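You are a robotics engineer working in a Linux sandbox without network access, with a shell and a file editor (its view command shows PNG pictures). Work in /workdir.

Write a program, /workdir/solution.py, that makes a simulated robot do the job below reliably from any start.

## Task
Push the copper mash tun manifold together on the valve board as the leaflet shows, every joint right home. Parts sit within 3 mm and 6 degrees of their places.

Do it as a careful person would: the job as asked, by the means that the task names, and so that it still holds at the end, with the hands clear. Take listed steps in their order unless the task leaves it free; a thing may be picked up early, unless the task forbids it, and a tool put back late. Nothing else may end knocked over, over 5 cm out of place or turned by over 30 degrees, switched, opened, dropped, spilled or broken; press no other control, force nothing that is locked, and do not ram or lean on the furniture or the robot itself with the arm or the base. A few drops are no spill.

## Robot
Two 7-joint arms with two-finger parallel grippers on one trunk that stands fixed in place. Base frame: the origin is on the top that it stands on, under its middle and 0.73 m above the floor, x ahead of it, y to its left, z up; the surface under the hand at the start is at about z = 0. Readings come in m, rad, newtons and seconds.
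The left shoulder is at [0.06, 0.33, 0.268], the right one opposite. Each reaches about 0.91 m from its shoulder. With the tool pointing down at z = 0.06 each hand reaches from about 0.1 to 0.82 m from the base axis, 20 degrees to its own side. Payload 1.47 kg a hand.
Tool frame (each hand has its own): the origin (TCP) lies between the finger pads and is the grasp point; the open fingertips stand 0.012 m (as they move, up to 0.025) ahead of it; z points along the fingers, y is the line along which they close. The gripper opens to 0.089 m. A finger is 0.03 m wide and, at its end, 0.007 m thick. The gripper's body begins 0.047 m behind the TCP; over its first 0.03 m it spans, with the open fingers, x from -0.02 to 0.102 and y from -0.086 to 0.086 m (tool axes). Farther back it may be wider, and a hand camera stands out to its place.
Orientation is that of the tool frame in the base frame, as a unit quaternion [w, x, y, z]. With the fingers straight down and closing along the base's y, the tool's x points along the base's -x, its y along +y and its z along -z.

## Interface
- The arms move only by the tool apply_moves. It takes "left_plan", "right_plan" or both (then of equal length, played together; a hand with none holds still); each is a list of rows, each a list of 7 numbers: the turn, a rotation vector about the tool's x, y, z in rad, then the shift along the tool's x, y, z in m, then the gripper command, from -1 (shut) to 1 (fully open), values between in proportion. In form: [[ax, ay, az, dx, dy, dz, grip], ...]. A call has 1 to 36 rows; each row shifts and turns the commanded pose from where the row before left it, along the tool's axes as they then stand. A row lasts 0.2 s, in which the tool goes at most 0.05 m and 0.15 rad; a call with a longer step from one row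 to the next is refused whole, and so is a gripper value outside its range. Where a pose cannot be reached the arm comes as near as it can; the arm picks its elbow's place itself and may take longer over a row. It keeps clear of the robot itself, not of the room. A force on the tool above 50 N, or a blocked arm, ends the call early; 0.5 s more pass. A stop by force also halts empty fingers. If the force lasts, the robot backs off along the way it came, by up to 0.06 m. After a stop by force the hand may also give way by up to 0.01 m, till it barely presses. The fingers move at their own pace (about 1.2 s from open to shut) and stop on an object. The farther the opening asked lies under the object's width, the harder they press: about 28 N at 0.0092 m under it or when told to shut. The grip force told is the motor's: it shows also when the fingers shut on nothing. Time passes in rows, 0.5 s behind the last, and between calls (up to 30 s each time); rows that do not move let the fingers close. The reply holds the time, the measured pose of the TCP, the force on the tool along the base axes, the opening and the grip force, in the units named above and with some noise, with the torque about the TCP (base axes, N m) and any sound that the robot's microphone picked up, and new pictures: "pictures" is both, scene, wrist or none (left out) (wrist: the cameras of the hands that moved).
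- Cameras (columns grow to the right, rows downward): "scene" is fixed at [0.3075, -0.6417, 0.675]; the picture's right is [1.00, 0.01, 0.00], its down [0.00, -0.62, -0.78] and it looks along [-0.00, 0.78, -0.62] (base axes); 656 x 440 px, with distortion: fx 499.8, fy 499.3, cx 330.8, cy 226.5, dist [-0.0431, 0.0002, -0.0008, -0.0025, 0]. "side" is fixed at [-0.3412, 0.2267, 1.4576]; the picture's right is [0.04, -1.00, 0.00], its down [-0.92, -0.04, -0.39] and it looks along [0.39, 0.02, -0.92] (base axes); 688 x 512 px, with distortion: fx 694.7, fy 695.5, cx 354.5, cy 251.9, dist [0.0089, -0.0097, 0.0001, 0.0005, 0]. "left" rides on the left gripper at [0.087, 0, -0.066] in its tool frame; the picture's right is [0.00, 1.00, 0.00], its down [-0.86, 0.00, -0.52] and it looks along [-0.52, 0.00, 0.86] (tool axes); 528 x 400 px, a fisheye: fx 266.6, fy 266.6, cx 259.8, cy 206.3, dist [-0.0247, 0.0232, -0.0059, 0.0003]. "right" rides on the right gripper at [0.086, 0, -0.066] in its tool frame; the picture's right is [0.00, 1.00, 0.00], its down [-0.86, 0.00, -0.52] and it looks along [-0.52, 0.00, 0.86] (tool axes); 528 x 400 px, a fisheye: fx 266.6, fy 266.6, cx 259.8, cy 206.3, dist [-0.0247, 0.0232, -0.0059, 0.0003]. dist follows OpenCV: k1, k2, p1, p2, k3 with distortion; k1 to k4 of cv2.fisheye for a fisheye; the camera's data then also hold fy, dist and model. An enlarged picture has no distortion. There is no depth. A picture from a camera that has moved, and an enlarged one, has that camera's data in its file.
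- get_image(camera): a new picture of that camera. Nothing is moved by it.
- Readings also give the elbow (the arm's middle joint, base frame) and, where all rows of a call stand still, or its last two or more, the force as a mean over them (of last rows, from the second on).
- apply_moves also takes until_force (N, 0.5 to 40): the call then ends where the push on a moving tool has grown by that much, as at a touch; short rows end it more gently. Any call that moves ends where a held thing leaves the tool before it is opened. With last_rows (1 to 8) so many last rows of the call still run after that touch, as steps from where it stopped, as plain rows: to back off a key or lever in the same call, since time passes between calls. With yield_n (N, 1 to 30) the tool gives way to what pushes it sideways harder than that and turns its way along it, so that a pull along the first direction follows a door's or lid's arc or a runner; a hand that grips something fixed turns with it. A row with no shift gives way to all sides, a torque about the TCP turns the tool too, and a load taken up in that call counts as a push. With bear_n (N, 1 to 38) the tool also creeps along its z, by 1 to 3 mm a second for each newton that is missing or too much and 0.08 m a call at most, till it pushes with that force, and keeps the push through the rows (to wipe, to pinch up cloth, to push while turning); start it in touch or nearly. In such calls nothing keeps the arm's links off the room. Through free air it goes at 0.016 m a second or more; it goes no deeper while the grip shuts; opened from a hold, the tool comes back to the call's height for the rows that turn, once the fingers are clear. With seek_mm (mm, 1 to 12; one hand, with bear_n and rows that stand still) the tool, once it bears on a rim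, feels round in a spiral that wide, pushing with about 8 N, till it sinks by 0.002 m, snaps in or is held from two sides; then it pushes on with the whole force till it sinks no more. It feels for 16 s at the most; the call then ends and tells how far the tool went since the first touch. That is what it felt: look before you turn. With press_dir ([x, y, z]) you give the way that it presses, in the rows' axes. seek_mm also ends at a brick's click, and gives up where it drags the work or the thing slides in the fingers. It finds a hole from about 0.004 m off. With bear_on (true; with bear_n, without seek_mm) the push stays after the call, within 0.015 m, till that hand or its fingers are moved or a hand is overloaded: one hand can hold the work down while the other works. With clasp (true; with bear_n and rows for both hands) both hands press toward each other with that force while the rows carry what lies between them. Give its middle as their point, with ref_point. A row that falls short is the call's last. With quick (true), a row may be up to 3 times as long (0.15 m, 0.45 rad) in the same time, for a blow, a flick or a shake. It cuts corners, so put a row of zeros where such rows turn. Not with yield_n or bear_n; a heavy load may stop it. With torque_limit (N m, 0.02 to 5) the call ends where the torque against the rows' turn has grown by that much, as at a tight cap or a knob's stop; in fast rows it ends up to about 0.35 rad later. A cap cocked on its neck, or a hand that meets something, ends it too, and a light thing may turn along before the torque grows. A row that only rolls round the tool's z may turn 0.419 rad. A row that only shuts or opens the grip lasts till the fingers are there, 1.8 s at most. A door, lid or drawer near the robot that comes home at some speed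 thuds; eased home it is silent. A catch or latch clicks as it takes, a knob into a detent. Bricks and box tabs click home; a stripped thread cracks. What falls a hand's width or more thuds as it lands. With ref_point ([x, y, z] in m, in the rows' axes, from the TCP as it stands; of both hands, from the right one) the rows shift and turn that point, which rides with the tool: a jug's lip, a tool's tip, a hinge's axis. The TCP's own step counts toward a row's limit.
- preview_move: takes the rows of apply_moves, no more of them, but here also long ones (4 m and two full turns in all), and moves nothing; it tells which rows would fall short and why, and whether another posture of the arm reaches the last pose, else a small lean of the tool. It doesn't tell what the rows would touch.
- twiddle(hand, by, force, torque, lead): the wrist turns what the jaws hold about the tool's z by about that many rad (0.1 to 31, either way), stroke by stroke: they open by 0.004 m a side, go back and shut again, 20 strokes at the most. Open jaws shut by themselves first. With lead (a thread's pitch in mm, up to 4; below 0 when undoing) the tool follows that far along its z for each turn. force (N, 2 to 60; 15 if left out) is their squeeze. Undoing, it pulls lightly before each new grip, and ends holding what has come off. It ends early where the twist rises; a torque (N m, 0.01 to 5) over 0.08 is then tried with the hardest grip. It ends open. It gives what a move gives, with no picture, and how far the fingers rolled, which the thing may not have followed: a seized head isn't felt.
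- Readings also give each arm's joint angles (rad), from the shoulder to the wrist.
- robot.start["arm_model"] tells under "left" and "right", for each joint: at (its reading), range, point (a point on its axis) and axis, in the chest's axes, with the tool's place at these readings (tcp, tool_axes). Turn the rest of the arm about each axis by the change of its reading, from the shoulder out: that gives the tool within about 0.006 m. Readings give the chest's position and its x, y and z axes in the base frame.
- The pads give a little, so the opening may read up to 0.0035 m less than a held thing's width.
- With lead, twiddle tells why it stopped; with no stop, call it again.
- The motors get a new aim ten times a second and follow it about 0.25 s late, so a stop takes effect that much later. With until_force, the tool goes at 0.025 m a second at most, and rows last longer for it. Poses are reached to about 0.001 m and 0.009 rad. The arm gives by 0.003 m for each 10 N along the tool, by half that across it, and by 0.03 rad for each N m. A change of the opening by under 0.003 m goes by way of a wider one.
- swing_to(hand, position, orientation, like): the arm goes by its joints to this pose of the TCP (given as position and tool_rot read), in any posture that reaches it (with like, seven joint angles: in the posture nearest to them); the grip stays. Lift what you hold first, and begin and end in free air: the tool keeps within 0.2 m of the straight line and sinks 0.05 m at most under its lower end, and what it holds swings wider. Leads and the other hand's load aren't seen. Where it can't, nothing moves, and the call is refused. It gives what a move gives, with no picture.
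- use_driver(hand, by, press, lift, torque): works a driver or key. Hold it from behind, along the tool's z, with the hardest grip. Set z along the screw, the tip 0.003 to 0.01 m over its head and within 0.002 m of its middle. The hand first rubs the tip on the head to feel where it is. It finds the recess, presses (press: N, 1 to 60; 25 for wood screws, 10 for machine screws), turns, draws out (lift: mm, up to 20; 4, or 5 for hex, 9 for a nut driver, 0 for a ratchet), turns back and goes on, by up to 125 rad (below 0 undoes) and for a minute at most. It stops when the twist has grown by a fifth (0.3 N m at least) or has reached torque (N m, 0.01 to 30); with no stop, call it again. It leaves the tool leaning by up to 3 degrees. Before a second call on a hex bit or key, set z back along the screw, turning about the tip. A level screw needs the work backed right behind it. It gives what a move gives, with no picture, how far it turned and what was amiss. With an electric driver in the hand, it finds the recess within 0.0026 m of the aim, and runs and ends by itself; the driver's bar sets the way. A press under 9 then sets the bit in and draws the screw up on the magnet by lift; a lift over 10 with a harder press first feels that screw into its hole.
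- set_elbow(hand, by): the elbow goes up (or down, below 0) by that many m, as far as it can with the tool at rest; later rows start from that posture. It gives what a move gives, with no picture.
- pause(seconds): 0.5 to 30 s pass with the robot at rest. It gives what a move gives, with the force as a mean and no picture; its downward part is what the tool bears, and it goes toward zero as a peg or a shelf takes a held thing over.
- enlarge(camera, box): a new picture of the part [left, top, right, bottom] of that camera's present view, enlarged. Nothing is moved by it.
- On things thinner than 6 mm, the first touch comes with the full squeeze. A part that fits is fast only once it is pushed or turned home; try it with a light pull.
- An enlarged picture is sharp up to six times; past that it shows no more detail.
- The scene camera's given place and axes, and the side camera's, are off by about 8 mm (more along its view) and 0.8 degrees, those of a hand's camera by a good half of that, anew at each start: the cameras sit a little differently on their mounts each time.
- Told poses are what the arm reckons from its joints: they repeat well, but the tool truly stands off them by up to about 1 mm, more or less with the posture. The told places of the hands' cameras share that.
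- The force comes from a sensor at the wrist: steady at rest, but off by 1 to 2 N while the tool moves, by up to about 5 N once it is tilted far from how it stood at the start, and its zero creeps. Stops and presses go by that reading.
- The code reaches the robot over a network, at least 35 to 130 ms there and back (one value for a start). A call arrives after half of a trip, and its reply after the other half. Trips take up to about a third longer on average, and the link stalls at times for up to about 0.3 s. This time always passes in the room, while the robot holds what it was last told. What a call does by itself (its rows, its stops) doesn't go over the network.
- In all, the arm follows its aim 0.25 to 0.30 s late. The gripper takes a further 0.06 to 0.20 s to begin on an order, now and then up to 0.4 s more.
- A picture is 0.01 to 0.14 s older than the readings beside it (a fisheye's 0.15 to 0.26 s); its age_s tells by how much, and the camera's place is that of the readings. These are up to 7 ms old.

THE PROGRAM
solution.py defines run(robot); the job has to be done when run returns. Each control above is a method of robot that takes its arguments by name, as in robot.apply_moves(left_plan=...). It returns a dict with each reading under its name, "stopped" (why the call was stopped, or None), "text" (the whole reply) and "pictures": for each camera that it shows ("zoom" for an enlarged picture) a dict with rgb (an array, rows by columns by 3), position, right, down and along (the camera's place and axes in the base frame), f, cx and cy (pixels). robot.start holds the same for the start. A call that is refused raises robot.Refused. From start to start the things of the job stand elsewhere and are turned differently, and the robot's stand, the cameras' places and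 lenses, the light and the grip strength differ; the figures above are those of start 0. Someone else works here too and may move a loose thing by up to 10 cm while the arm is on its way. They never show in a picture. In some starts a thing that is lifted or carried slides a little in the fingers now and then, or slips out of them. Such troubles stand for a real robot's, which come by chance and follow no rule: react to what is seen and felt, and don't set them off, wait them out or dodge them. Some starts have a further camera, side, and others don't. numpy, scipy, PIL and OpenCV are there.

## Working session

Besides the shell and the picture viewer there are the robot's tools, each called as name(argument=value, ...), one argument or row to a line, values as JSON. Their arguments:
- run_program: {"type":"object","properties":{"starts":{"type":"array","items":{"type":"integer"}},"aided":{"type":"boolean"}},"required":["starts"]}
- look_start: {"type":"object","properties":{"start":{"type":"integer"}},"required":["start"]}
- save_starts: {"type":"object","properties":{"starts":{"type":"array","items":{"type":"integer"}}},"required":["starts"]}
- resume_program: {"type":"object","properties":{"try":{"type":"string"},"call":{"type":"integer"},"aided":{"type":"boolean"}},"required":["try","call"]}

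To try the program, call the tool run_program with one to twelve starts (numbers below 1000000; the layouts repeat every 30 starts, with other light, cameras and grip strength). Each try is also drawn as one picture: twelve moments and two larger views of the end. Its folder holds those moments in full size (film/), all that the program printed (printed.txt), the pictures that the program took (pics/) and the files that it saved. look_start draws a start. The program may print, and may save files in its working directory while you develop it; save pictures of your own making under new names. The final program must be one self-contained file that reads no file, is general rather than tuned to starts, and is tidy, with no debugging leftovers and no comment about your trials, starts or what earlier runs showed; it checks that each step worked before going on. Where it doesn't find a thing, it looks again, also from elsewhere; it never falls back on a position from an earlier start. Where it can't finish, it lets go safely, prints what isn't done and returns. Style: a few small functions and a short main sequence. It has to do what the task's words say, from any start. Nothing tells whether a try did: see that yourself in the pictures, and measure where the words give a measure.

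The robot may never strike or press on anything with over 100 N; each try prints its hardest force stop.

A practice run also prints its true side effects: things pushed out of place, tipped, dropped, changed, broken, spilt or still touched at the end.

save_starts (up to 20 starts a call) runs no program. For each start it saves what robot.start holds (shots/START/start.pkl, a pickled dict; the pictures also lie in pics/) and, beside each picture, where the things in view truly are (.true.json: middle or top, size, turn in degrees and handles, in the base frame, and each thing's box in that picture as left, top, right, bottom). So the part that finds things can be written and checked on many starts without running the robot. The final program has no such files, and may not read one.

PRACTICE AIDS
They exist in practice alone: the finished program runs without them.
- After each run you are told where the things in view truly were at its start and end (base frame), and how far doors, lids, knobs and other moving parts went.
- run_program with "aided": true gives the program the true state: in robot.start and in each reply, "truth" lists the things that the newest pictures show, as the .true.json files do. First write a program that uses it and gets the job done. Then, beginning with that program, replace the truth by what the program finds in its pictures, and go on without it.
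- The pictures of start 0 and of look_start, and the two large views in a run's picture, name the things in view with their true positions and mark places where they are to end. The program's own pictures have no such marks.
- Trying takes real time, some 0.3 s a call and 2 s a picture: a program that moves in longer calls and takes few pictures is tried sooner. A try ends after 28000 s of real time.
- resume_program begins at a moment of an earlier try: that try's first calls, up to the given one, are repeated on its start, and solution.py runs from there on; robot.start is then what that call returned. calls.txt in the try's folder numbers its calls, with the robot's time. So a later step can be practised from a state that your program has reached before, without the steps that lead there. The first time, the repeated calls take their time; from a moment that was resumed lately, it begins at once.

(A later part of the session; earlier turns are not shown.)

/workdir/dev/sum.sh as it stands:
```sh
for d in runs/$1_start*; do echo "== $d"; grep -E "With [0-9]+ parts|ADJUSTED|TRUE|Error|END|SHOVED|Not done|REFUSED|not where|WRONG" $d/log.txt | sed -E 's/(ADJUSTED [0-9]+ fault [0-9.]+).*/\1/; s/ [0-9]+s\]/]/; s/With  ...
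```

```bash
cd /workdir && sh dev/sum.sh 035
```

```text
== runs/035_start11
[983] #13 the hand met something on its way down. [1193] ADJUSTED 0 fault 0.3 [1220] ADJUSTED 2 fault 2.1 [1248] ADJUSTED 4 fault 2.0 [1274] ADJUSTED 6 fault 1.5 [1306] ADJUSTED 12 fault 2.4 [1334] ADJUSTED 13 fault 2.8 [1360] ADJUSTED 0 fault 0.6 [1387] ADJUSTED 2 fault 0.8 [1413] ADJUSTED 4 fault 0.9 [1439] ADJUSTED 6 fault 1.1 [1471] ADJUSTED 12 fault 2.3 [1497] ADJUSTED 13 fault 0.8 [1549] ADJUSTED 12 fault 0.7 [1590] TRUE errors [0.9 1.  0.8 0.9 0.6 0.8 0.8 1.  1.3 1.2 1.1 1.3 0.9 1.2 0.5] worst 1.3 [1591] END real 2771 cpu 216;
== runs/035_start12
[144] #0 the tee has slipped. [440] #4 the tee has slipped. [688] #7 the drilled pipe has slipped. [846] #9 the drilled pipe has slipped. [1167] #13 the stop end has slipped. [1373] ADJUSTED 0 fault 1.0 [1401] ADJUSTED 2 fault 0.5 [1433] ADJUSTED 6 fault 1.3 [1460] ADJUSTED 11 fault 0.9 [1505] TRUE errors [0.9 0.6 0.7 0.6 0.7 1.8 1.6 1.1 1.2 1.1 1.2 0.5 1.  1.8 1. ] worst 1.8 [1506] END real 2801 cpu 220;
== runs/035_start13
[314] #3 the short pipe has slipped. [741] ADJUSTED 2 fault 0.1 [1171] ADJUSTED 4 fault 0.9 [1199] ADJUSTED 6 fault 0.7 [1226] ADJUSTED 11 fault 1.4 [1276] ADJUSTED 6 fault 0.7 [1304] ADJUSTED 11 fault 0.9 [1349] TRUE errors [0.5 0.7 0.6 1.3 1.  1.2 1.3 1.2 1.6 1.5 1.3 1.1 1.1 1.6 1.4] worst 1.6 [1350] END real 2498 cpu 161;
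== runs/035_start14
[237] #2 the tee does not lie as it seemed to. [1058] ADJUSTED 13 fault 3.1 [1153] ADJUSTED 0 fault 1.5 [1214] TRUE errors [0.7 1.4 1.7 1.3 1.8 1.3 1.1 1.1 1.1 1.9 1.7 1.4 0.6 0.7 1.2] worst 1.9 [1215] END real 2367 cpu 159;
== runs/035_start15
[411] #4 the tee catches on the rim. [748]   REF [842] ADJUSTED 4 fault 1.1 [843]   REF [1201] ADJUSTED 0 fault 1.0 [1236] ADJUSTED 6 fault 0.7 [1262] ADJUSTED 11 fault 1.3 [1290] ADJUSTED 12 fault 2.2 [1331] TRUE errors [0.5 1.1 1.3 0.7 1.2 1.7 1.3 1.3 1.2 1.8 1.8 1.2 0.5 0.6 0.6] worst 1.8 [1332] END real 2509 cpu 159;
== runs/035_start17
[171] #1 the short pipe does not lie as it seemed to. [264] #2 the tee has slipped. [1161] ADJUSTED 2 fault 0.9 [1203] ADJUSTED 13 fault 1.1 [1254] ADJUSTED 12 fault 0.9 [1284] ADJUSTED 14 fault 0.2 [1317] TRUE errors [0.6 0.7 0.7 0.9 1.1 0.9 0.5 1.2 1.2 1.3 1.7 1.6 0.6 1.2 0.6] worst 1.7 [1318] END real 2439 cpu 149;
== runs/035_start18
[249] #2 the tee has slipped. [1132] ADJUSTED 2 fault 1.8 [1158] ADJUSTED 4 fault 0.9 [1185] ADJUSTED 6 fault 1.3 [1209] ADJUSTED 11 fault 1.9 [1237] ADJUSTED 12 fault 0.4 [1265] ADJUSTED 13 fault 0.8 [1293] ADJUSTED 14 fault 2.9 [1335] ADJUSTED 11 fault 0.7 [1371] ADJUSTED 14 fault 0.2 [1404] TRUE errors [0.8 1.4 0.7 0.7 0.7 0.8 1.  1.2 1.2 1.5 1.6 0.7 0.7 0.8 0.7] worst 1.6 [1405] END real 2578 cpu 168;
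== runs/035_start19
[234] #2 the tee does not lie as it seemed to. [651] #8 the fingers missed the drilled pipe. [1136] ADJUSTED 0 fault 1.6 [1167] ADJUSTED 4 fault 1.0 [1194] ADJUSTED 6 fault 1.7 [1220] ADJUSTED 11 fault 1.0 [1244] ADJUSTED 12 fault 2.9 [1270] ADJUSTED 13 fault 1.5 [1298] ADJUSTED 14 fault 1.5 [1336] ADJUSTED 6 fault 1.9 [1362] ADJUSTED 12 fault 2.7 [1409] ADJUSTED 6 fault 1.7 [1441] ADJUSTED 12 fault 1.0 [1482] TRUE errors [0.6 1.2 1.4 2.1 1.7 2.1 1.8 1.1 1.9 1.7 1.7 0.5 0.7 1.4 1.4] worst 2.1 [1483] END real 2658 cpu 187;
== runs/035_start33
[157] #0 the tee catches on the rim. [227] SHOVED left short pipe [ 0.3744 -0.176   0.011 ] [ 0.0941 -0.0189  0.    ] [-0.1027 -0.5125 -0.8525] [241] #1 a finger landed on something. [1266] ADJUSTED 4 fault 1.5 [1294] ADJUSTED 6 fault 5.9 [1322] ADJUSTED 11 fault 1.8 [1350] ADJUSTED 12 fault 2.1 [1380] ADJUSTED 14 fault 2.0 [1408] ADJUSTED 2 fault 1.4 [1444] ADJUSTED 11 fault 0.7 [1472] ADJUSTED 12 fault 1.5 [1503] ADJUSTED 14 fault 2.5 [1536] TRUE errors [1.5 1.1 1.4 1.  0.5 1.  0.5 1.2 1.3 1.1 1.9 0.9 0.2 0.6 2.1] worst 2.1 [1537] END real 2742 cpu 220;
== runs/035_start34
[252] ADJUSTED 0 fault 2.0 [274] ADJUSTED 1 fault 8.3 [298] ADJUSTED 1 fault 5.1 [322] #2 the part does not come up with the hand. [549] ADJUSTED 2 fault 5.2 [641] ADJUSTED 5 fault 3.8 [665] ADJUSTED 5 fault 3.3 [689] ADJUSTED 5 fault 3.0 [696] #6 the board is no longer where it was. [747] ADJUSTED 0 fault 0.8 [775] ADJUSTED 2 fault 0.7 [779] #4 the tee is not in its joint. [807] #3 the short pipe is not in its joint. [986] The tee is not where it was seen. [1311] #9 a finger landed on something. [1407] ADJUSTED 9 fault 1.4 [1549] #12 the stop end does not lie as it seemed to. [1713] ADJUSTED 4 fault 0.9 [1804] ADJUSTED 0 fault 0.6 [1865] TRUE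 errors [0.7 1.3 1.7 1.4 1.7 1.  0.7 1.1 1.4 1.7 1.1 0.3 0.5 0.7 1.2] worst 1.7 [1866] END real 3234 cpu 371;
== runs/035_start36
[169] #1 the short pipe does not lie as it seemed to. [587] #7 the fingers missed the drilled pipe. [677] #8 the fingers missed the drilled pipe. [767] #9 the fingers missed the drilled pipe. [790] #9 the fingers missed the drilled pipe. [877] #10 the fingers missed the drilled pipe. [900] #10 the fingers missed the drilled pipe. [923] #10 the fingers missed the drilled pipe. [1190]   REF [1192]   REF [1199]   REF [1200]   REF [1200] #14 the right hand cannot get there. [1302] ADJUSTED 2 fault 1.0 [1332] ADJUSTED 6 fault 0.9 [1362] ADJUSTED 12 fault 0.5 [1394] ADJUSTED 14 fault 0.6 [1427] TRUE errors [0.7 0.9 0.5 1.1 1.3 0.9 1.1 1.5 1.4 2.1 1.3 0.8 0.5 1.1 0.8] worst 2.1 [1428] END real 2768 cpu 317;
== runs/035_start8
[437] SHOVED right drilled pipe [ 0.4595 -0.0636  0.0103] [ 0.096  -0.0018  0.    ] [-0.2876 -0.0678 -0.9553] [1010] ADJUSTED 2 fault 1.8 [1165] ADJUSTED 0 fault 0.3 [1197] ADJUSTED 4 fault 0.5 [1223] ADJUSTED 6 fault 0.1 [1249] ADJUSTED 11 fault 1.3 [1281] ADJUSTED 13 fault 0.7 [1318] TRUE errors [0.9 0.7 1.  0.9 0.8 0.7 1.1 1.3 1.1 1.2 1.  1.6 0.8 0.9 0.4] worst 1.6 [1319] END real 2563 cpu 248;
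```

```bash
cd /workdir && wc -l src/*.py && ls runs | tail -15
```

```text
   29 src/00_head.py
   78 src/10_geometry.py
  137 src/15_shapes.py
  104 src/20_camera.py
  216 src/30_fit.py
  199 src/40_arm.py
  253 src/50_bench.py
  251 src/60_grip.py
  116 src/70_join.py
  121 src/90_main.py
 1504 total
033_start7
033_start8
034_start4
035_start11
035_start12
035_start13
035_start14
035_start15
035_start17
035_start18
035_start19
035_start33
035_start34
035_start36
035_start8
```

```bash
cd /workdir && cat src/00_head.py src/10_geometry.py src/15_shapes.py src/20_camera.py
```

```text
"""Assemble the copper mash tun manifold on its valve board, in the leaflet's order.

The hand cameras find the board and the parts by fitting their shapes to edges. Each part is first
laid flat on the board, gripped afresh, measured against its joint and pushed home. At the end the
whole manifold is measured, and whatever is off its place is put right.
"""
from collections import namedtuple
from contextlib import suppress
from functools import cache, cached_property
from itertools import islice, pairwise, product

import cv2
import numpy as np
from numpy.linalg import inv, norm
from scipy.spatial import ConvexHull
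from scipy.spatial.transform import Rotation

PIPE, SOCKET, WAIST = 0.011, 0.0133, 0.0124     # outer radii
SHOULDER, LEG = 0.014, 0.0308                   # from a fitting's middle to its sockets and their mouths
DEPTH = 0.0161                                  # of a joint that is home
AXIS = 0.0135                                   # height of the manifold's axes over the board
PITCH = 0.075                                   # between two branches
OVERTRAVEL = 0.0005                             # a part is pushed so far past its drawn place
BOARD_TOP = 0.0175
FULL_OPENING = 0.089
HOVER = 0.155                                   # height of the TCP between two places
ELBOW_ROOM = 0.75                               # from the board's middle to the wall on its left
X, Y, UP = np.eye(3)


# ---------------------------------------------------------------- geometry

def turn(vector):
    """Rotation matrix of a rotation vector."""
    return cv2.Rodrigues(np.asarray(vector, float))[0]


def angles(rotation):
    """Rotation vector of a rotation matrix."""
    return Rotation.from_matrix(rotation).as_rotvec()


def pose(place=(0, 0, 0), rotation=np.eye(3)):
    T = np.eye(4)
    T[:3, :3], T[:3, 3] = rotation, place
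    return T


def flat(x=0.0, y=0.0, z=0.0, yaw=0.0):
    return pose((x, y, z), turn(yaw * UP))


def hand_pose(place, heading, lean=0.0):
    """Fingers down, closing level, camera toward the heading; a positive lean lifts the camera."""
    return pose(place, turn(heading * UP) @ turn(np.pi * X) @ turn(lean * Y))


def shifted(T, by):
    return pose(T[:3, 3] + by, T[:3, :3])


def at_height(T, z):
    return shifted(T, (z - T[2, 3]) * UP)


def backed(T, rise):
    """A hand's pose drawn back along its fingers, or more steeply where they lean far, till it is so much higher."""
    aside = T[:2, 2] / T[2, 2]
    return shifted(T, rise * np.r_[aside / max(1, norm(aside) / 0.62), 1])


def over(T):
    return backed(T, HOVER - T[2, 3])


def between(A, B, share):
    twist = angles(B[:3, :3] @ A[:3, :3].T)
    return pose(A[:3, 3] + share * (B[:3, 3] - A[:3, 3]), turn(share * twist) @ A[:3, :3])


def placed(T, points):
    return np.asarray(points, float) @ T[:3, :3].T + T[:3, 3]


def heading_of(T):
    return np.arctan2(T[1, 0], T[0, 0])


def apart(A, B):
    return norm(A[:3, 3] - B[:3, 3])


def angle_between(A, B):
    return norm(angles(A[:3, :3].T @ B[:3, :3]))


def unit(vectors):
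    return vectors / (norm(vectors, axis=-1, keepdims=True) + 1e-12)


def grid(*ranges):
    return np.stack(np.meshgrid(*ranges, indexing='ij'), -1).reshape(-1, len(ranges)).astype(float)


def circle(count):
    return np.arange(count) * 2 * np.pi / count


# ---------------------------------------------------------------- shapes
# A shape is a list of convex solids, each given by its corner points. A part's x axis points
# toward the joint that it is pushed onto; the board's points along the main line to the valve.

def ring(middle, axis, radius):
    side, around = unit(np.cross(axis, UP + 1e-6 * Y)), circle(24)[:, None]
    return middle + radius * (np.cos(around) * side + np.sin(around) * np.cross(side, axis))


def tube(axis, start, end, radius):
    return np.vstack([ring(at * axis, axis, radius) for at in (start, end)])


BEND = np.vstack([ring(SHOULDER * (1 - np.array([np.sin(a), np.cos(a), 1])), np.cos(a) * X - np.sin(a) * Y, WAIST)
                  for a in circle(24)[:7]])
PARTS = {
    'tee': [tube(axis, SHOULDER, LEG, SOCKET) for axis in (X, -X, Y)]
    + [tube(X, -SHOULDER, SHOULDER, WAIST), tube(Y, 0, SHOULDER, WAIST)],
    'elbow': [tube(X, SHOULDER, LEG, SOCKET), tube(Y, SHOULDER, LEG, SOCKET), BEND],
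    'short pipe': [tube(X, -0.0224, 0.0224, PIPE)],
    'drilled pipe': [tube(X, -0.0742, 0.0742, PIPE)],
    'stop end': [tube(X, -0.007, 0.0103, 0.0132), tube(X, -0.0103, -0.007, 0.0122)],
}
FITTINGS = ('tee', 'elbow')
SHEET_TOP = np.array([0.15, 0, 0.26])
SHAPES = {
    **PARTS,
    'board': [grid((-0.249, 0.1398), (-0.0318, 0.191), (-0.0011, -0.001))],
    'slab': [grid((-0.249, 0.1398), (-0.0318, 0.191), (-0.1, 0))],
    'strip': [grid((-0.246, 0.021), (0.1017, 0.1138), (-0.01, 0.0025))],
    'stub': [tube(X, LEG - DEPTH, 0.047, PIPE)],
    'valve': [grid((0.052, 0.137), (-0.025, 0.025), (0, 0.033)), tube(X, 0.043, 0.052, 0.016) + AXIS * UP,
              grid((0.073, 0.094), (-0.013, 0.067), (0.03, 0.04))],
    'leaflet': [np.vstack([grid((0, 0.17), (-0.212, 0.212), (0,)), grid((0, 0.02), (-0.212, 0.212), (0,)) + SHEET_TOP])],
    'mill': [grid((-0.075, 0.075), (side * 0.042, side * 0.0855), (-0.045, 0)) for side in (1, -1)]
    + [grid((side * 0.0215, side * 0.075), (-0.042, 0.042), (-0.045, 0)) for side in (1, -1)]
    + [tube(UP, 0, 0.073, 0.006) + foot for foot in grid((-0.055, 0.055), (-0.055, 0.055), (0,))],
    'arm base': [tube(UP, 0, 0.008, 0.063), tube(UP, 0.19, 0.33, 0.09),
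                 np.vstack([tube(UP, 0, 0.2, 0.06) + ahead * X for ahead in (0, 0.017)])],
    'trunk': [tube(UP, 0, 0.09, 0.052), grid((-0.2, 0.01), (-0.04, 0.04), (0, 0.8))],
    'table': [grid((-2, 2), (-2, 2), (-1, 0))],
    'wall': [grid((0, 1), (-2, 2), (0, 2))],
}
FACES = {kind: [np.unique(ConvexHull(solid).equations.round(6), axis=0) for solid in solids]
         for kind, solids in SHAPES.items()}
CORNERS = {kind: np.vstack(solids) for kind, solids in SHAPES.items()}
RADIUS = {kind: CORNERS[kind][:, 2].max() for kind in PARTS}
SPAN = {kind: norm(corners, axis=1).max() for kind, corners in CORNERS.items()}


class Thing:
    def __init__(self, kind, T):
        self.kind, self.T = kind, T

    @property
    def place(self):
        return self.T[:3, 3]

    @property
    def bottom(self):
        return placed(self.T, CORNERS[self.kind])[:, 2].min()

    @property
    def tilt(self):
        """How far a part is from lying flat."""
        return np.arccos(min(abs(self.T[2, 2]), 1)) if self.kind in FITTINGS else np.arcsin(min(abs(self.T[2, 0]), 1))

    def lies(self):
        """Its pose and, for a pipe, the one with the ends exchanged."""
        return [self.T, self.T @ flat(yaw=np.pi)] if self.kind.endswith('pipe') else [self.T]

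    def solids(self):
        return [placed(self.T, solid) for solid in SHAPES[self.kind]]

    def right_side_up(self):
        """Of the poses that a part's symmetry makes alike, take the one whose z points upward."""
        x, y, z = self.T[:3, :3].T
        if self.kind not in FITTINGS:
            y = unit(np.cross(UP + 1e-6 * Y, x))
        elif z[2] < 0:
            x, y = (-x, y) if self.kind == 'tee' else (y, x)
        self.T = pose(self.place, np.column_stack([x, y, np.cross(x, y)]))


def nose(kind):
    return CORNERS[kind][:, 0].max()


def solids_of(things):
    return [solid for thing in things for solid in thing.solids()]


def room(balls, things):
    """The least distance of balls (rows of x, y, z, radius) from the things."""
    least = 0.03
    for thing in things:
        local = (balls[:, :3] - thing.place) @ thing.T[:3, :3]
        near = norm(local, axis=1) - balls[:, 3] < SPAN[thing.kind] + least
        for faces in FACES[thing.kind] if near.any() else ():
            least = min(least, np.min((local[near] @ faces[:, :3].T + faces[:, 3]).max(1) - balls[near, 3]))
    return least


def fingertip(opening):
    """How far the fingertips stand ahead of the TCP."""
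    return 0.025 - 0.013 * (max(opening - 0.018, 0) / 0.071) ** 2


def hand_solids(opening):
    """Fingers, knuckles and body in the tool's frame, as they hide things from the hand's camera."""
    y, z = opening / 2, fingertip(opening)
    finger = np.vstack([grid((-0.015, 0.015), (y, y + 0.007), (z,)),
                        grid((-0.015, 0.015), (y, y + 0.013), (z - 0.015, z - 0.05))])
    knuckle = np.vstack([grid((-0.014, 0.014), (y - 0.004, y + 0.02), (z - 0.045,)),
                         grid((-0.01, 0.01), (0.02, y + 0.042), (-0.055, -0.075)),
                         grid((-0.01, 0.01), (0.02, 0.055), (-0.105,))])
    body = np.vstack([grid((-0.021, 0.021), (-0.05, 0.05), (-0.062,)), grid((-0.036, 0.036), (-0.05, 0.05), (-0.11,))])
    return [finger, finger * (1, -1, 1), knuckle, knuckle * (1, -1, 1), body]


def hand_balls(T, opening):
    """Balls that fill the fingers, the gripper, its camera and the wrist at a pose."""
    y, z, across = opening / 2, fingertip(opening), np.linspace(-0.015, 0.015, 7)
    side = np.vstack([grid(across, (y, y + 0.007), (z, z - 0.005), (0,)),
                      grid(across, (y, y + 0.0135), z - np.array([0.009, 0.015, 0.022, 0.03, 0.04]), (0,)),
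                      (0, y + 0.008, z - 0.055, 0.016), (0, y + 0.026, -0.065, 0.017), (0, 0.03, -0.095, 0.028)])
    balls = np.vstack([side, side * (1, -1, 1, 1), (0.087, 0, -0.066, 0.02), (0.06, 0, -0.09, 0.018),
                       (-0.03, 0, -0.105, 0.027), grid((0,), (0,), (-0.11, -0.15, -0.2, -0.25), (0.046,))])
    return np.column_stack([placed(T, balls[:, :3]), balls[:, 3]])


def part_balls(kind, T):
    corners = np.vstack([CORNERS[kind][::3], [solid.mean(0) for solid in SHAPES[kind]]])
    points = placed(T, np.vstack([corners * (share, 1, 1) for share in (1, 0.75, 0.5, 0.25, 0)]))
    return np.column_stack([points, np.zeros(len(points))])

# ---------------------------------------------------------------- pictures

class View:
    """One picture with its camera's geometry, corrected by how the camera truly sits on its mount."""

    def __init__(self, picture, mount, hand=()):
        axes = np.column_stack([picture['right'], picture['down'], picture['along']])
        self.told = pose(picture['position'], Rotation.from_matrix(axes).as_matrix())
        self.rgb, self.focal, self.hand = picture['rgb'], picture['f'], list(hand)
        self.middle = np.array([picture['cx'], picture['cy']]) - 0.5       # told from the first pixel's corner
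        self.bend = np.r_[picture['dist'][::-1], 1] if picture.get('model') == 'fisheye' else None
        self.correct(mount)

    def correct(self, mount):
        T = self.told @ pose(mount[:3], turn(mount[3:]))
        self.eye, self.axes = T[:3, 3], T[:3, :3]

    def pixels(self, points):
        seen = (points - self.eye) @ self.axes
        if self.bend is None:
            return self.middle + self.focal * seen[..., :2] / np.maximum(seen[..., 2:], 1e-3)
        angle = np.arctan2(norm(seen[..., :2], axis=-1, keepdims=True), seen[..., 2:])
        return self.middle + self.focal * unit(seen[..., :2]) * angle * np.polyval(self.bend, angle ** 2)

    def sample(self, image, points, outside=0):
        """The image's values at a 2-D array of points in space."""
        return cv2.remap(image, self.pixels(points).astype(np.float32), None, cv2.INTER_LINEAR,
                         borderValue=(outside,) * 4)

    @cached_property
    def logs(self):
        return np.log(np.maximum(cv2.GaussianBlur(self.rgb.astype(np.float32), (0, 0), 0.9) - 10, 4))

    @cached_property
    def redness(self):
        """log(red / green): highest on copper, middling on wood, lowest on the table; blind to shadows."""
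        return self.logs[..., 0] - self.logs[..., 1]

    @cached_property
    def brightness(self):
        return cv2.GaussianBlur(self.rgb.astype(np.float32) @ np.float32([0.3, 0.59, 0.11]), (0, 0), 0.6)

    @cached_property
    def blind(self):
        """Mask of the pixels that tell nothing: the hand's own fingers and the picture's rim."""
        dark = cv2.dilate((self.rgb.max(2) < 4).astype(np.uint8), np.ones((15, 15), np.uint8))
        fingers = cv2.dilate(self.cover(self.hand), np.ones((7, 7), np.uint8))
        return np.pad((fingers | dark * (self.bend is not None))[4:-4, 4:-4], 4, constant_values=1)

    def ahead(self, solids):
        """The solids, cut off where they reach behind a camera that is no fisheye."""
        for solid in solids:
            depth = (solid - self.eye) @ self.axes[:, 2] - 0.02
            front = (depth > 0) | (self.bend is not None)
            share = depth[front, None] / (depth[front, None] - depth[~front])
            cuts = solid[front, None] + share[..., None] * (solid[~front] - solid[front, None])
            if front.any():
                yield np.vstack([solid[front], *cuts]) if cuts.size else solid

    def cover(self, solids):
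        """Mask of the pixels that the solids cover."""
        mask = np.zeros(self.rgb.shape[:2], np.uint8)
        for solid in self.ahead(solids):
            hull = cv2.convexHull(np.clip(16 * self.pixels(solid), -1e6, 1e6).astype(np.int32))
            cv2.fillConvexPoly(mask, hull, 1, shift=4)
        return mask

    def outline(self, solids, others, spacing):
        """Points on the silhouette of the solids that no solid hides, with their outward image normals."""
        points, normals = [np.zeros((0, 3))], [np.zeros((0, 2))]
        for solid in self.ahead(solids):
            corners = solid[cv2.convexHull(self.pixels(solid).astype(np.float32), returnPoints=False).ravel()]
            sides = np.roll(corners, -1, 0) - corners
            ends = np.cumsum(norm(sides, axis=1))
            along = np.arange(spacing / 2, ends[-1], spacing)
            side = np.searchsorted(ends, along)
            points.append(corners[side] + sides[side] + unit(sides[side]) * (along - ends[side])[:, None])
            tangent = self.pixels(points[-1] + 1e-4 * unit(sides[side])) - self.pixels(points[-1])
            normals.append(unit(tangent)[:, ::-1] * (1, -1))
        points, normals = np.vstack(points), np.vstack(normals)
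        x, y = np.round(self.pixels(points) + 2.5 * normals).astype(int).T
        hidden = self.cover(solids + others) | self.blind
        free = hidden[np.clip(y, 0, len(hidden) - 1), np.clip(x, 0, hidden.shape[1] - 1)] == 0
        return points[free], normals[free]

    def edges(self, points, normals, reach, copper):
        """Across each outline point the likeliest edge: its pixel and how clear it is, from 0 to 1.

        Colour tells the edge of copper from that of a shadow, but only brightness is sharp.
        """
        count = int(max(2, reach * self.focal / norm(points.mean(0) - self.eye))) + 4
        offsets = np.arange(-count, count + 1.0)
        spots = (self.pixels(points)[:, None] + normals[:, None] * offsets[:, None]).astype(np.float32)
        light, red = (cv2.remap(image, spots, None, cv2.INTER_LINEAR, borderMode=cv2.BORDER_REPLICATE)
                      for image in (self.brightness, self.redness))
        dimming = (light[:, 2:-4] - light[:, 4:-2]) / (light[:, :-6] + light[:, 6:] + 20)
        paling = np.clip((red[:, :-6] - red[:, 6:] - 0.03) / 0.1, 0, None)
        score = np.tanh(0.6 * paling) * (abs(dimming) + 0.012) if copper else dimming
        near = 1 - 0.5 * (offsets[4:-4] / offsets[-4]) ** 2
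        rows, best = np.arange(len(score)), np.argmax(np.cbrt(score[:, 1:-1]) * near, 1) + 1
        before, top, after = (score[rows, best + i] for i in (-1, 0, 1))
        fine = np.clip(0.5 * (after - before) / np.maximum(2 * top - before - after, 1e-6), -1, 1)
        return spots[rows, best + 3] + normals * fine[:, None], np.clip(paling[rows, best] if copper else top / 0.06, 0, 1)
```

```bash
cd /workdir && cat src/30_fit.py src/40_arm.py
```

```text
# ---------------------------------------------------------------- fitting shapes to pictures

# How freely a fit may shift and turn a thing, along and about the base's axes.
SLIDING = (1e-2, 1e-2, 1e-6, 1e-6, 1e-6, 1e-6)
PLANAR = (1e-2, 1e-2, 1e-6, 1e-6, 1e-6, 1e-1)
SPATIAL = (1e-2, 1e-2, 3e-3, 3e-2, 3e-2, 1e-1)
BAND = 0.11         # half the width of the strip of table that is searched from one place


def nudged(T, change):
    return pose(T[:3, 3] + change[:3], turn(change[3:6]) @ T[:3, :3])


def refine(thing, views, freedom, others=(), reaches=(4, 3, 2, 1.2, 0.8), mount=None):
    """Slide a thing onto the edges in the views, and the camera's mount too where one is given.

    Tells for each view how many metres of the outline lie on an edge, and how many are in sight.
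    """
    board = thing.kind == 'board'
    spacing = 0.005 if board else 0.0012
    others = solids_of(other for other in others if apart(other.T, thing.T) < SPAN[other.kind] + SPAN[thing.kind] + 0.02)
    slack = np.r_[freedom, () if mount is None else (1e-2,) * 3 + (2e-2,) * 3]
    for reach in np.array(reaches) / 1000:
        slopes, misses, heights, grains, owner = [np.zeros((0, len(slack)))], [()], [()], [()], [()]
        for number, view in enumerate(views):
            points, normals = view.outline(thing.solids(), others, spacing)
            if board:           # only steeply seen edges count, and none whose side face shows
                clear = unit(view.eye - points)[:, 2] > 0.55
                clear &= np.sum((view.pixels(points - BOARD_TOP * UP) - view.pixels(points)) * normals, 1) < 1
                clear &= view.sample(cv2.dilate(view.cover(others), disc(11)), np.vstack([points, UP])[None])[0, :-1] == 0
                points, normals = points[clear], normals[clear]
            if len(points) < 5:
                continue
            found, height = view.edges(points, normals, reach, copper=not board)
            metric = normals * norm(points - view.eye, axis=1, keepdims=True) / view.focal
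            motions = [np.broadcast_to(axis, points.shape) for axis in np.eye(3)]
            motions += [np.cross(axis, points - thing.T[:3, 3]) for axis in np.eye(3)]
            motions += [-axis for axis in view.axes.T] + [np.cross(points - view.eye, axis) for axis in view.axes.T]
            here = view.pixels(points)
            slopes.append(np.column_stack([np.sum((view.pixels(points + 1e-5 * motion) - here) * metric, 1) / 1e-5
                                           for motion in motions[:len(slack)]]))
            misses.append(np.sum((found - here) * metric, 1))
            heights.append(height)
            grains.append(norm(metric, axis=1))
            owner.append([number] * len(points))
        J, miss, height, grain, owner = (np.concatenate(each) for each in (slopes, misses, heights, grains, owner))
        change = np.zeros(len(slack))
        for width in (1, 0.5, 0.25):
            weight = height / (1 + ((miss - J @ change) / (width * reach)) ** 2) ** 2 / 1e-6
            change = np.linalg.solve(J.T * weight @ J + np.diag(slack ** -2), J.T * weight @ miss)
        thing.T = nudged(thing.T, change)
        if mount is not None:
            mount += change[6:]
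            for view in views:
                view.correct(mount)
    good = height * np.exp(-((miss - J @ change) / np.maximum(0.0007, 2.4 * grain)) ** 2)
    return spacing * np.array([[good[owner == i].sum(), np.sum(owner == i)] for i in range(len(views))])


def confirmed(thing, view, others, freedom=PLANAR, astray=0.0):
    """Move a thing, which may be so far astray, onto its outline in a view; unless the view does not bear it out."""
    others, offsets = [other for other in others if other is not thing], np.arange(-astray, astray + 0.001, 0.006)
    best, share = None, 0.55
    for x, y in grid(offsets, offsets):
        trial = Thing(thing.kind, thing.T @ flat(x, y))
        good, seen = refine(trial, [view], freedom, others, (4, 4, 3, 2, 1.2, 0.8))[0]
        if good > max(share * seen, 0.025):
            best, share = trial, good / seen
    if best:
        thing.T = best.T
    return best is not None


def plane(middle, half_x, half_y, cell):
    """A level sheet of points round a middle; rows run along x."""
    xs, ys = (np.arange(-round(half / cell), round(half / cell) + 1) * cell for half in (half_x, half_y))
    return (grid(xs, ys, [0]) + middle).reshape(len(xs), len(ys), 3)


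def disc(width):
    return cv2.getStructuringElement(cv2.MORPH_ELLIPSE, (int(width) // 2 * 2 + 1,) * 2)


def colours(view, sheet):
    """Redness and yellowness on a sheet of points, both counted from the table's grey, and where they are known."""
    logs, known = view.sample(view.logs, sheet), view.sample(view.blind, sheet, 1) == 0
    red, yellow = logs[..., 0] - logs[..., 1], logs[..., 1] - logs[..., 2]
    lit = known & (logs[..., 1] > np.percentile(logs[known, 1], 75) - 0.8) if known.any() else ~known
    grey = lit & (yellow <= np.percentile(yellow[lit], 35))
    return red - np.median(red[grey]), yellow - np.median(yellow[grey]), known


def copper(view, sheet, others):
    """From 1 where a small red thing stands out from its ground to -1 where none does; 0 where hidden."""
    cell = sheet[1, 0, 0] - sheet[0, 0, 0]
    red, known = view.sample(view.redness, sheet), view.sample(view.blind, sheet, 1) == 0
    taken = cv2.dilate(view.sample(view.cover(solids_of(others)), sheet), disc(0.006 / cell)) > 0
    red = cv2.morphologyEx(np.where(known & ~taken, red, -1).astype(np.float32), cv2.MORPH_CLOSE, disc(0.008 / cell))
    ground = cv2.morphologyEx(np.where(known & ~taken, red, 2).astype(np.float32), cv2.MORPH_ERODE, disc(0.05 / cell))
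    ground = cv2.dilate(np.where(ground < 2, ground, -1), disc(0.05 / cell))
    return np.clip((red - ground - 0.16) / 0.05, -1, 1) * (known & ~taken)


def search(kind, stances, views, maps, sheet, spot=None):
    """For each stance the shape at its best place on the maps and the share of it that matches; best first.

    With a spot, which is a mask on the sheet, only those places count at which the shape touches it.
    """
    middle, cell = sheet.mean((0, 1)), sheet[1, 0, 0] - sheet[0, 0, 0]
    half, results = int(1.5 * SPAN[kind] / cell) + 3, []
    for T in stances:
        solids, match, area = Thing(kind, T).solids(), 0, 0
        for view, evidence in zip(views, maps):
            ray, stencil = middle - view.eye, np.zeros((2 * half + 1,) * 2, np.float32)
            for solid in solids:
                corners = (solid[:, :2] - np.outer(solid[:, 2], ray[:2] / ray[2])) / cell + half
                cv2.fillConvexPoly(stencil, cv2.convexHull((16 * corners[:, ::-1]).astype(np.int32)), 1, shift=4)
            match += cv2.filter2D(evidence, -1, 2 * stencil - cv2.dilate(stencil, disc(5)), borderType=cv2.BORDER_CONSTANT)
            area += stencil.sum()
        touching = spot is None or cv2.filter2D(np.float32(spot), -1, stencil, borderType=cv2.BORDER_CONSTANT) > 0.5
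        best = np.unravel_index((match * touching).argmax(), match.shape)
        results.append((match[best], match[best] / area, Thing(kind, shifted(T, sheet[best]))))
    return [result[1:] for result in sorted(results, key=lambda result: -result[0])]


def rests(kind, odd):
    """Stances in which a part may be met: lying flat or, if odd, leaning and standing; all on the same ground."""
    if kind == 'drilled pipe':
        return [] if odd else [flat(yaw=yaw) for yaw in circle(90)[:45]]
    hinges = [turn(a * UP) @ X for a in circle(8)] if kind in FITTINGS else [Y, -Y]
    tips = [turn(angle * hinge) for hinge in hinges for angle in circle(12)[1:4]] if odd else [np.eye(3)]
    return [flat(z=-min(CORNERS[kind] @ tip[2]) - SOCKET, yaw=yaw) @ pose(rotation=tip)
            for tip in tips for yaw in circle(18 if odd else 24)]


def recognise(views, point, reach, others):
    """Of the parts that come within reach of a point, the one whose outline the pictures bear out best; or None."""
    sheet = plane(point, reach + 0.1, reach + 0.1, 0.002)
    maps = [copper(view, sheet, others) for view in views]
    spot = (norm(sheet - point, axis=2) < reach) & (sum(maps) > 0)
    if spot.sum() < 15:
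        return None
    best, merit, share = None, 0.01, 0
    for odd, kind in product((False, True), PARTS):
        if odd and share > 0.8:
            break
        for match, part in search(kind, rests(kind, odd), views, maps, sheet, spot)[:24 if kind == 'stop end' else 6]:
            good, seen = refine(part, views, SPATIAL, others).sum(0) if match > 0.45 else (0, 0)
            if 2.3 * good - 1.3 * seen > merit and -0.012 < part.bottom < 0.04 and room(part_balls(kind, part.T), others) > -0.006:
                best, merit, share = part, 2.3 * good - 1.3 * seen, good / seen
    if best:
        best.right_side_up()
        best.quality = share
    return best


def copper_spots(view, others):
    """Middles and lengths of the copper-coloured patches in the band under the camera that nothing known explains."""
    sheet = plane((0.33, view.eye[1], 0.017), 0.39, 0.33, 0.002)
    red = colours(view, sheet)[0]
    mask = cv2.morphologyEx(np.uint8(copper(view, sheet, others) > 0), cv2.MORPH_OPEN, disc(3))
    mask = cv2.morphologyEx(cv2.morphologyEx(mask, cv2.MORPH_CLOSE, disc(7)), cv2.MORPH_OPEN, disc(5))
    count, labels = cv2.connectedComponents(mask)
    spots = []
    for patch in (labels == i for i in range(1, count)):
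        low, high = sheet[patch].min(0), sheet[patch].max(0)
        if patch.sum() > 60 and np.percentile(red[patch], 80) > 0.45 and low[1] - BAND < view.eye[1] < high[1] + BAND:
            spots.append(((low + high) / 2, norm(high - low)))
    return sorted(spots, key=lambda spot: -spot[1])


def find_mill(view):
    """The malt mill's wooden base with its window and its upright studs, or None if it is not under the camera."""
    sheet = plane((0.33, view.eye[1], 0.045), 0.25, 0.25, 0.003)
    red, _, known = colours(view, sheet)
    wood = (np.where(red > 0.2, 1, -1) * known).astype(np.float32)
    match, mill = search('mill', [flat(yaw=yaw) for yaw in circle(60)[:30]], [view], [wood], sheet)[0]
    window = np.all(abs(placed(inv(mill.T), sheet)[..., :2]) < (0.018, 0.038), 2)
    return mill if match > 1 and wood[window].mean() < 0.7 else None


def find_board(views):
    """The pale yellow board, if its edges bear it out. Its red valve handle tells which way round it lies."""
    sheet, handle = plane((0.33, 0, BOARD_TOP), 0.33, 0.75, 0.005), plane((0.084, 0.03, 0.04), 0.02, 0.03, 0.004)
    woods = [np.where((yellow > 0.15) & (red < 0.24), 1, -1) * known for red, yellow, known in (colours(view, sheet) for view in views)]
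    for wood, view in product([np.clip(sum(woods), -1, 1)] + woods, views):
        board = search('board', [flat(yaw=yaw) for yaw in circle(120)[:60]], [view], [np.float32(wood)], sheet)[0][1]
        refine(board, [view], PLANAR, reaches=(12, 10, 8, 6))
        good, seen = refine(Thing('board', board.T), [view], SPATIAL, reaches=(10, 8, 6, 4, 3))[0]      # the camera may sit askew
        ways = [board.T, board.T @ flat(*2 * CORNERS['board'].mean(0)[:2], 0, np.pi)]
        reds = [max(np.percentile(each.sample(each.logs, placed(T, handle)) @ (1, -2, 1), 90) for each in views) for T in ways]
        if good > max(0.7 * seen, 0.5) and max(reds) > 0.3:
            return Thing('board', ways[np.argmax(reds)])
    return None


def find_leaflet(views, near):
    """The white sheet that leans on its stand behind a point, by the fall of light across its border."""
    def border(margin):
        foot = grid((-margin / 0.3,), np.linspace(-0.2, 0.2, 12))
        sides = grid(np.linspace(0.05, 0.9, 10), (-0.211 - margin, 0.211 + margin))
        return np.vstack([foot, sides]) @ [SHEET_TOP, Y]

    best = np.array([near[0] + 0.2, near[1], 0])
    for step, count in ((0.016, 8), (0.005, 3)):
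        steps = np.arange(-count, count + 1) * step
        trials = [flat(x, y, 0, yaw) for x, y, yaw in best + grid(steps, steps, 4 * steps[abs(steps) < 0.06])]
        inner, outer = (np.array([placed(T, border(margin)) for T in trials]) for margin in (-0.7 * step, 0.7 * step))
        score = 0
        for view in views:
            known = (view.sample(view.blind, inner, 1) | view.sample(view.blind, outer, 1)) == 0
            score += np.sum(known * np.clip((view.sample(view.logs, inner) - view.sample(view.logs, outer))[..., 2], -0.2, 0.4), 1)
        T = trials[np.argmax(score)]
        best = np.array([*T[:2, 3], heading_of(T)])
    return Thing('leaflet', T)


# ---------------------------------------------------------------- arms

class Trouble(Exception):
    """A step did not work; the caller looks again and tries another way."""


class OutOfReach(Trouble):
    """The arm has no way there; no harm is done."""


class Arm:
    """One arm: its kinematics, its last readings, its motions and its hand camera."""

    def __init__(self, robot, name):
        model, chest = robot.start['arm_model'][name], np.array(robot.start['chest position'])
        self.robot, self.name, self.mount, self.grip = robot, name, np.zeros(6), 1.0
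        self.rest, self.limits = np.array(model['at']), np.array(model['range'])
        self.pivots, self.spindles = np.array(model['point']) + chest, np.array(model['axis'])
        self.tool = pose(np.array(model['tcp']) + chest, np.array(model['tool_axes']).T)
        self.base, self.side = self.pivots[0] * (1, 1, 0), np.sign(self.pivots[0, 1])
        self.still, self.wall, self.bumps = True, 0.0, 0
        self.cargo, self.width, self.origin = None, 0.0, None
        self.read(robot.start)
        self.aim = self.now
        self.fisheye = View(robot.start['pictures'][name], self.mount)
        self.lens = inv(self.now) @ self.fisheye.told

    def read(self, reply):
        w, x, y, z = reply[self.name + '_tool_rot']
        self.now = pose(reply[self.name + '_position'], Rotation.from_quat([x, y, z, w]).as_matrix())
        self.joints = np.array(reply[self.name + '_joint angles'])
        self.force, self.gap = np.array(reply[self.name + '_ft_force']), reply[self.name + '_finger_gap']
        stopped = reply.get('stopped') or ''
        if stopped:
            self.aim = self.now
        if self.cargo and 'left the tool' in stopped:
            raise Trouble(f'the {self.cargo.kind} has slipped')
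        return bool(stopped)

    def distance(self, point):
        return norm((point - self.base)[:2])

    def azimuth(self, point):
        return np.arctan2(*(point - self.base)[1::-1])

    def forward(self, joints):
        R, t = np.eye(3), np.zeros(3)
        pivots, spindles = np.empty((7, 3)), np.empty((7, 3))
        for i in range(7):
            pivots[i], spindles[i] = R @ self.pivots[i] + t, R @ self.spindles[i]
            R = R @ turn(self.spindles[i] * (joints[i] - self.rest[i]))
            t = pivots[i] - R @ self.pivots[i]
        return pose(t, R) @ self.tool, pivots, spindles

    def solve(self, T, joints):
        """Joint angles for a pose, near the given ones and with the same swivel; None if out of reach."""
        joints = np.array(joints, float)
        for _ in range(20):
            now, pivots, spindles = self.forward(joints)
            miss = np.r_[T[:3, 3] - now[:3, 3], 0.3 * cv2.Rodrigues(T[:3, :3] @ now[:3, :3].T)[0].ravel()]
            if np.abs(miss).max() < 5e-4:
                joints[6] = (joints[6] + np.pi) % (2 * np.pi) - np.pi
                spare = np.minimum(joints - self.limits[:, 0], self.limits[:, 1] - joints)
                tucked = pivots[3, 1] < max(self.wall - 0.15, self.base[1] + 0.01)
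                return joints if spare.min() > 0.09 and spare[6] > 0.2 and joints[3] > 0.75 and tucked else None
            J = np.vstack([np.cross(spindles, now[:3, 3] - pivots).T, 0.3 * spindles.T])
            J[:, 2] = 0
            step = J.T @ np.linalg.solve(J @ J.T + 1e-4 * np.eye(6), miss)
            joints += step / max(1, np.abs(step).max() / 0.5)
        return None

    def posture(self, *poses):
        """An elbow-up posture for the first pose from which the others are reached too, or None."""
        wrist = placed(poses[0], -0.25 * UP)
        if not 0.1 < norm(wrist - self.pivots[0]) < 0.8:
            return None
        azimuth, sense = self.azimuth(wrist), np.sign(self.spindles[0, 2])
        roll = (sense * (azimuth - heading_of(poses[0])) + np.pi) % (2 * np.pi) - np.pi
        path = [np.array([sense * azimuth, 0.3, 0, 2.1, 0, 0.7, roll])]
        for T in poses:
            path.append(self.solve(T, path[-1]))
            if path[-1] is None or (len(path) > 2 and np.abs(path[-1] - path[-2]).max() > 1.2):
                return None
        return path[1]

    def route(self, *poses, joints=None):
        """Closely spaced poses that swings through the given ones pass, or None."""
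        path, joints = [], self.joints if joints is None else joints
        for T in poses:
            goal = self.posture(T)
            if goal is None:
                return None
            count = int(np.abs(goal - joints).max() / 0.13) + 1
            path += [self.forward(joints + (goal - joints) * (i + 1) / count)[0] for i in range(count)]
            joints = goal
        return path

    def rows(self, poses, step):
        rows, last = [], self.aim
        for T in poses:
            twist, shift = angles(last[:3, :3].T @ T[:3, :3]), last[:3, :3].T @ (T[:3, 3] - last[:3, 3])
            count = int(max(1, np.ceil(norm(shift) / step), np.ceil(norm(twist) / min(0.148, 40 * step))))
            rows += [[*(twist / count), *(turn(twist * i / count).T @ shift / count), self.grip] for i in range(count)]
            last = T
        return np.array(rows).tolist()

    def follows(self, *poses):
        """Whether the robot reckons that straight moves through the poses keep clear of its own body."""
        return 'fall short' not in self.robot.preview_move(**{self.name + '_plan': self.rows(poses, 0.048)[:36]})['text']

    def move(self, *poses, step=0.048, **options):
        """Straight moves through the poses. Tells whether they were ended early."""
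        rows, self.still = self.rows(poses, step), False
        for i in range(0, len(rows), 36):
            if self.read(self.robot.apply_moves(**{self.name + '_plan': rows[i:i + 36]}, **options)):
                return True
        self.aim = between(poses[-1], self.now, 0.3)
        return False

    def creep(self, *poses, step=0.002, **options):
        """A slow move, reckoned from the measured pose so that what the arm lags is made good."""
        self.aim = self.now
        return self.move(*poses, step=step, **options)

    def ease_to(self, T, **options):
        """Creep to a pose, and again while the joints' stiffness leaves the hand short of it."""
        for _ in range(3):
            if self.creep(T, step=0.001, **options) or apart(self.now, T) < 0.0004:
                return

    def swing_to(self, T, joints):
        """Go by the joints; this also clears whatever the commanded pose has run ahead. Tells whether it was stopped."""
        x, y, z, w = Rotation.from_matrix(T[:3, :3]).as_quat()
        reply = self.robot.swing_to(hand=self.name, position=T[:3, 3].tolist(), orientation=[w, x, y, z], like=joints.tolist())
        self.still, stopped = False, self.read(reply)
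        self.aim = self.now
        return stopped

    def swing(self, T):
        """Swing to a pose and tell whether it was reached. An arm that meets something goes back."""
        before, joints = (self.now, self.joints), self.posture(T)
        try:
            stopped = self.swing_to(T, self.joints if joints is None else joints)
        except self.robot.Refused:
            return False
        if stopped:
            self.bumps += 1
            with suppress(self.robot.Refused):
                self.swing_to(*before)
            raise Trouble(f'the {self.name} arm met something')
        return self.is_at(T)

    def is_at(self, T):
        return apart(self.now, T) < 0.005 and angle_between(self.now, T) < 0.04

    def jaws(self, width):
        self.grip = float(np.clip(2 * width / FULL_OPENING - 1, -1, 1))
        self.read(self.robot.apply_moves(**{self.name + '_plan': [[0.0] * 6 + [self.grip]]}))

    def holds(self):
        return -0.0045 < self.gap - self.width < 0.003

    def carried(self):
        return [Thing(self.cargo.kind, self.now @ self.cargo.T)] if self.cargo else []

    def balls(self, T):
        """The room that the hand and its cargo take up at a pose."""
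        return np.vstack([hand_balls(T, self.gap)] + ([part_balls(self.cargo.kind, T @ self.cargo.T)] if self.cargo else []))

    def let_go(self):
        self.cargo, self.aim = None, self.now
        self.jaws(max(self.gap, self.width) + 0.008)
        self.move(over(self.aim))

    def settle(self):
        """Pictures are older than the readings, so the arm has to have stood still for a moment."""
        if not self.still:
            self.read(self.robot.pause(seconds=0.5))
        self.still = True

    def view(self, picture):
        return View(picture, self.mount, [placed(self.now, solid) for solid in hand_solids(self.gap)])

    def look(self):
        self.settle()
        return self.view(self.robot.get_image(camera=self.name)['pictures'][self.name])

    def zoom(self, point, size):
        """An enlargement of the hand camera's view, about so many metres wide around a point."""
        self.settle()
        whole = self.fisheye
        whole.told = self.now @ self.lens
        whole.correct(self.mount)
        half = np.clip(0.5 * size * whole.focal / norm(point - whole.eye), 44, 190)
        middle = np.clip(whole.pixels(point), half, np.array(whole.rgb.shape[1::-1]) - half)
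        box = np.r_[middle - half, middle + half].astype(int).tolist()
        return self.view(self.robot.enlarge(camera=self.name, box=box)['pictures']['zoom'])
```

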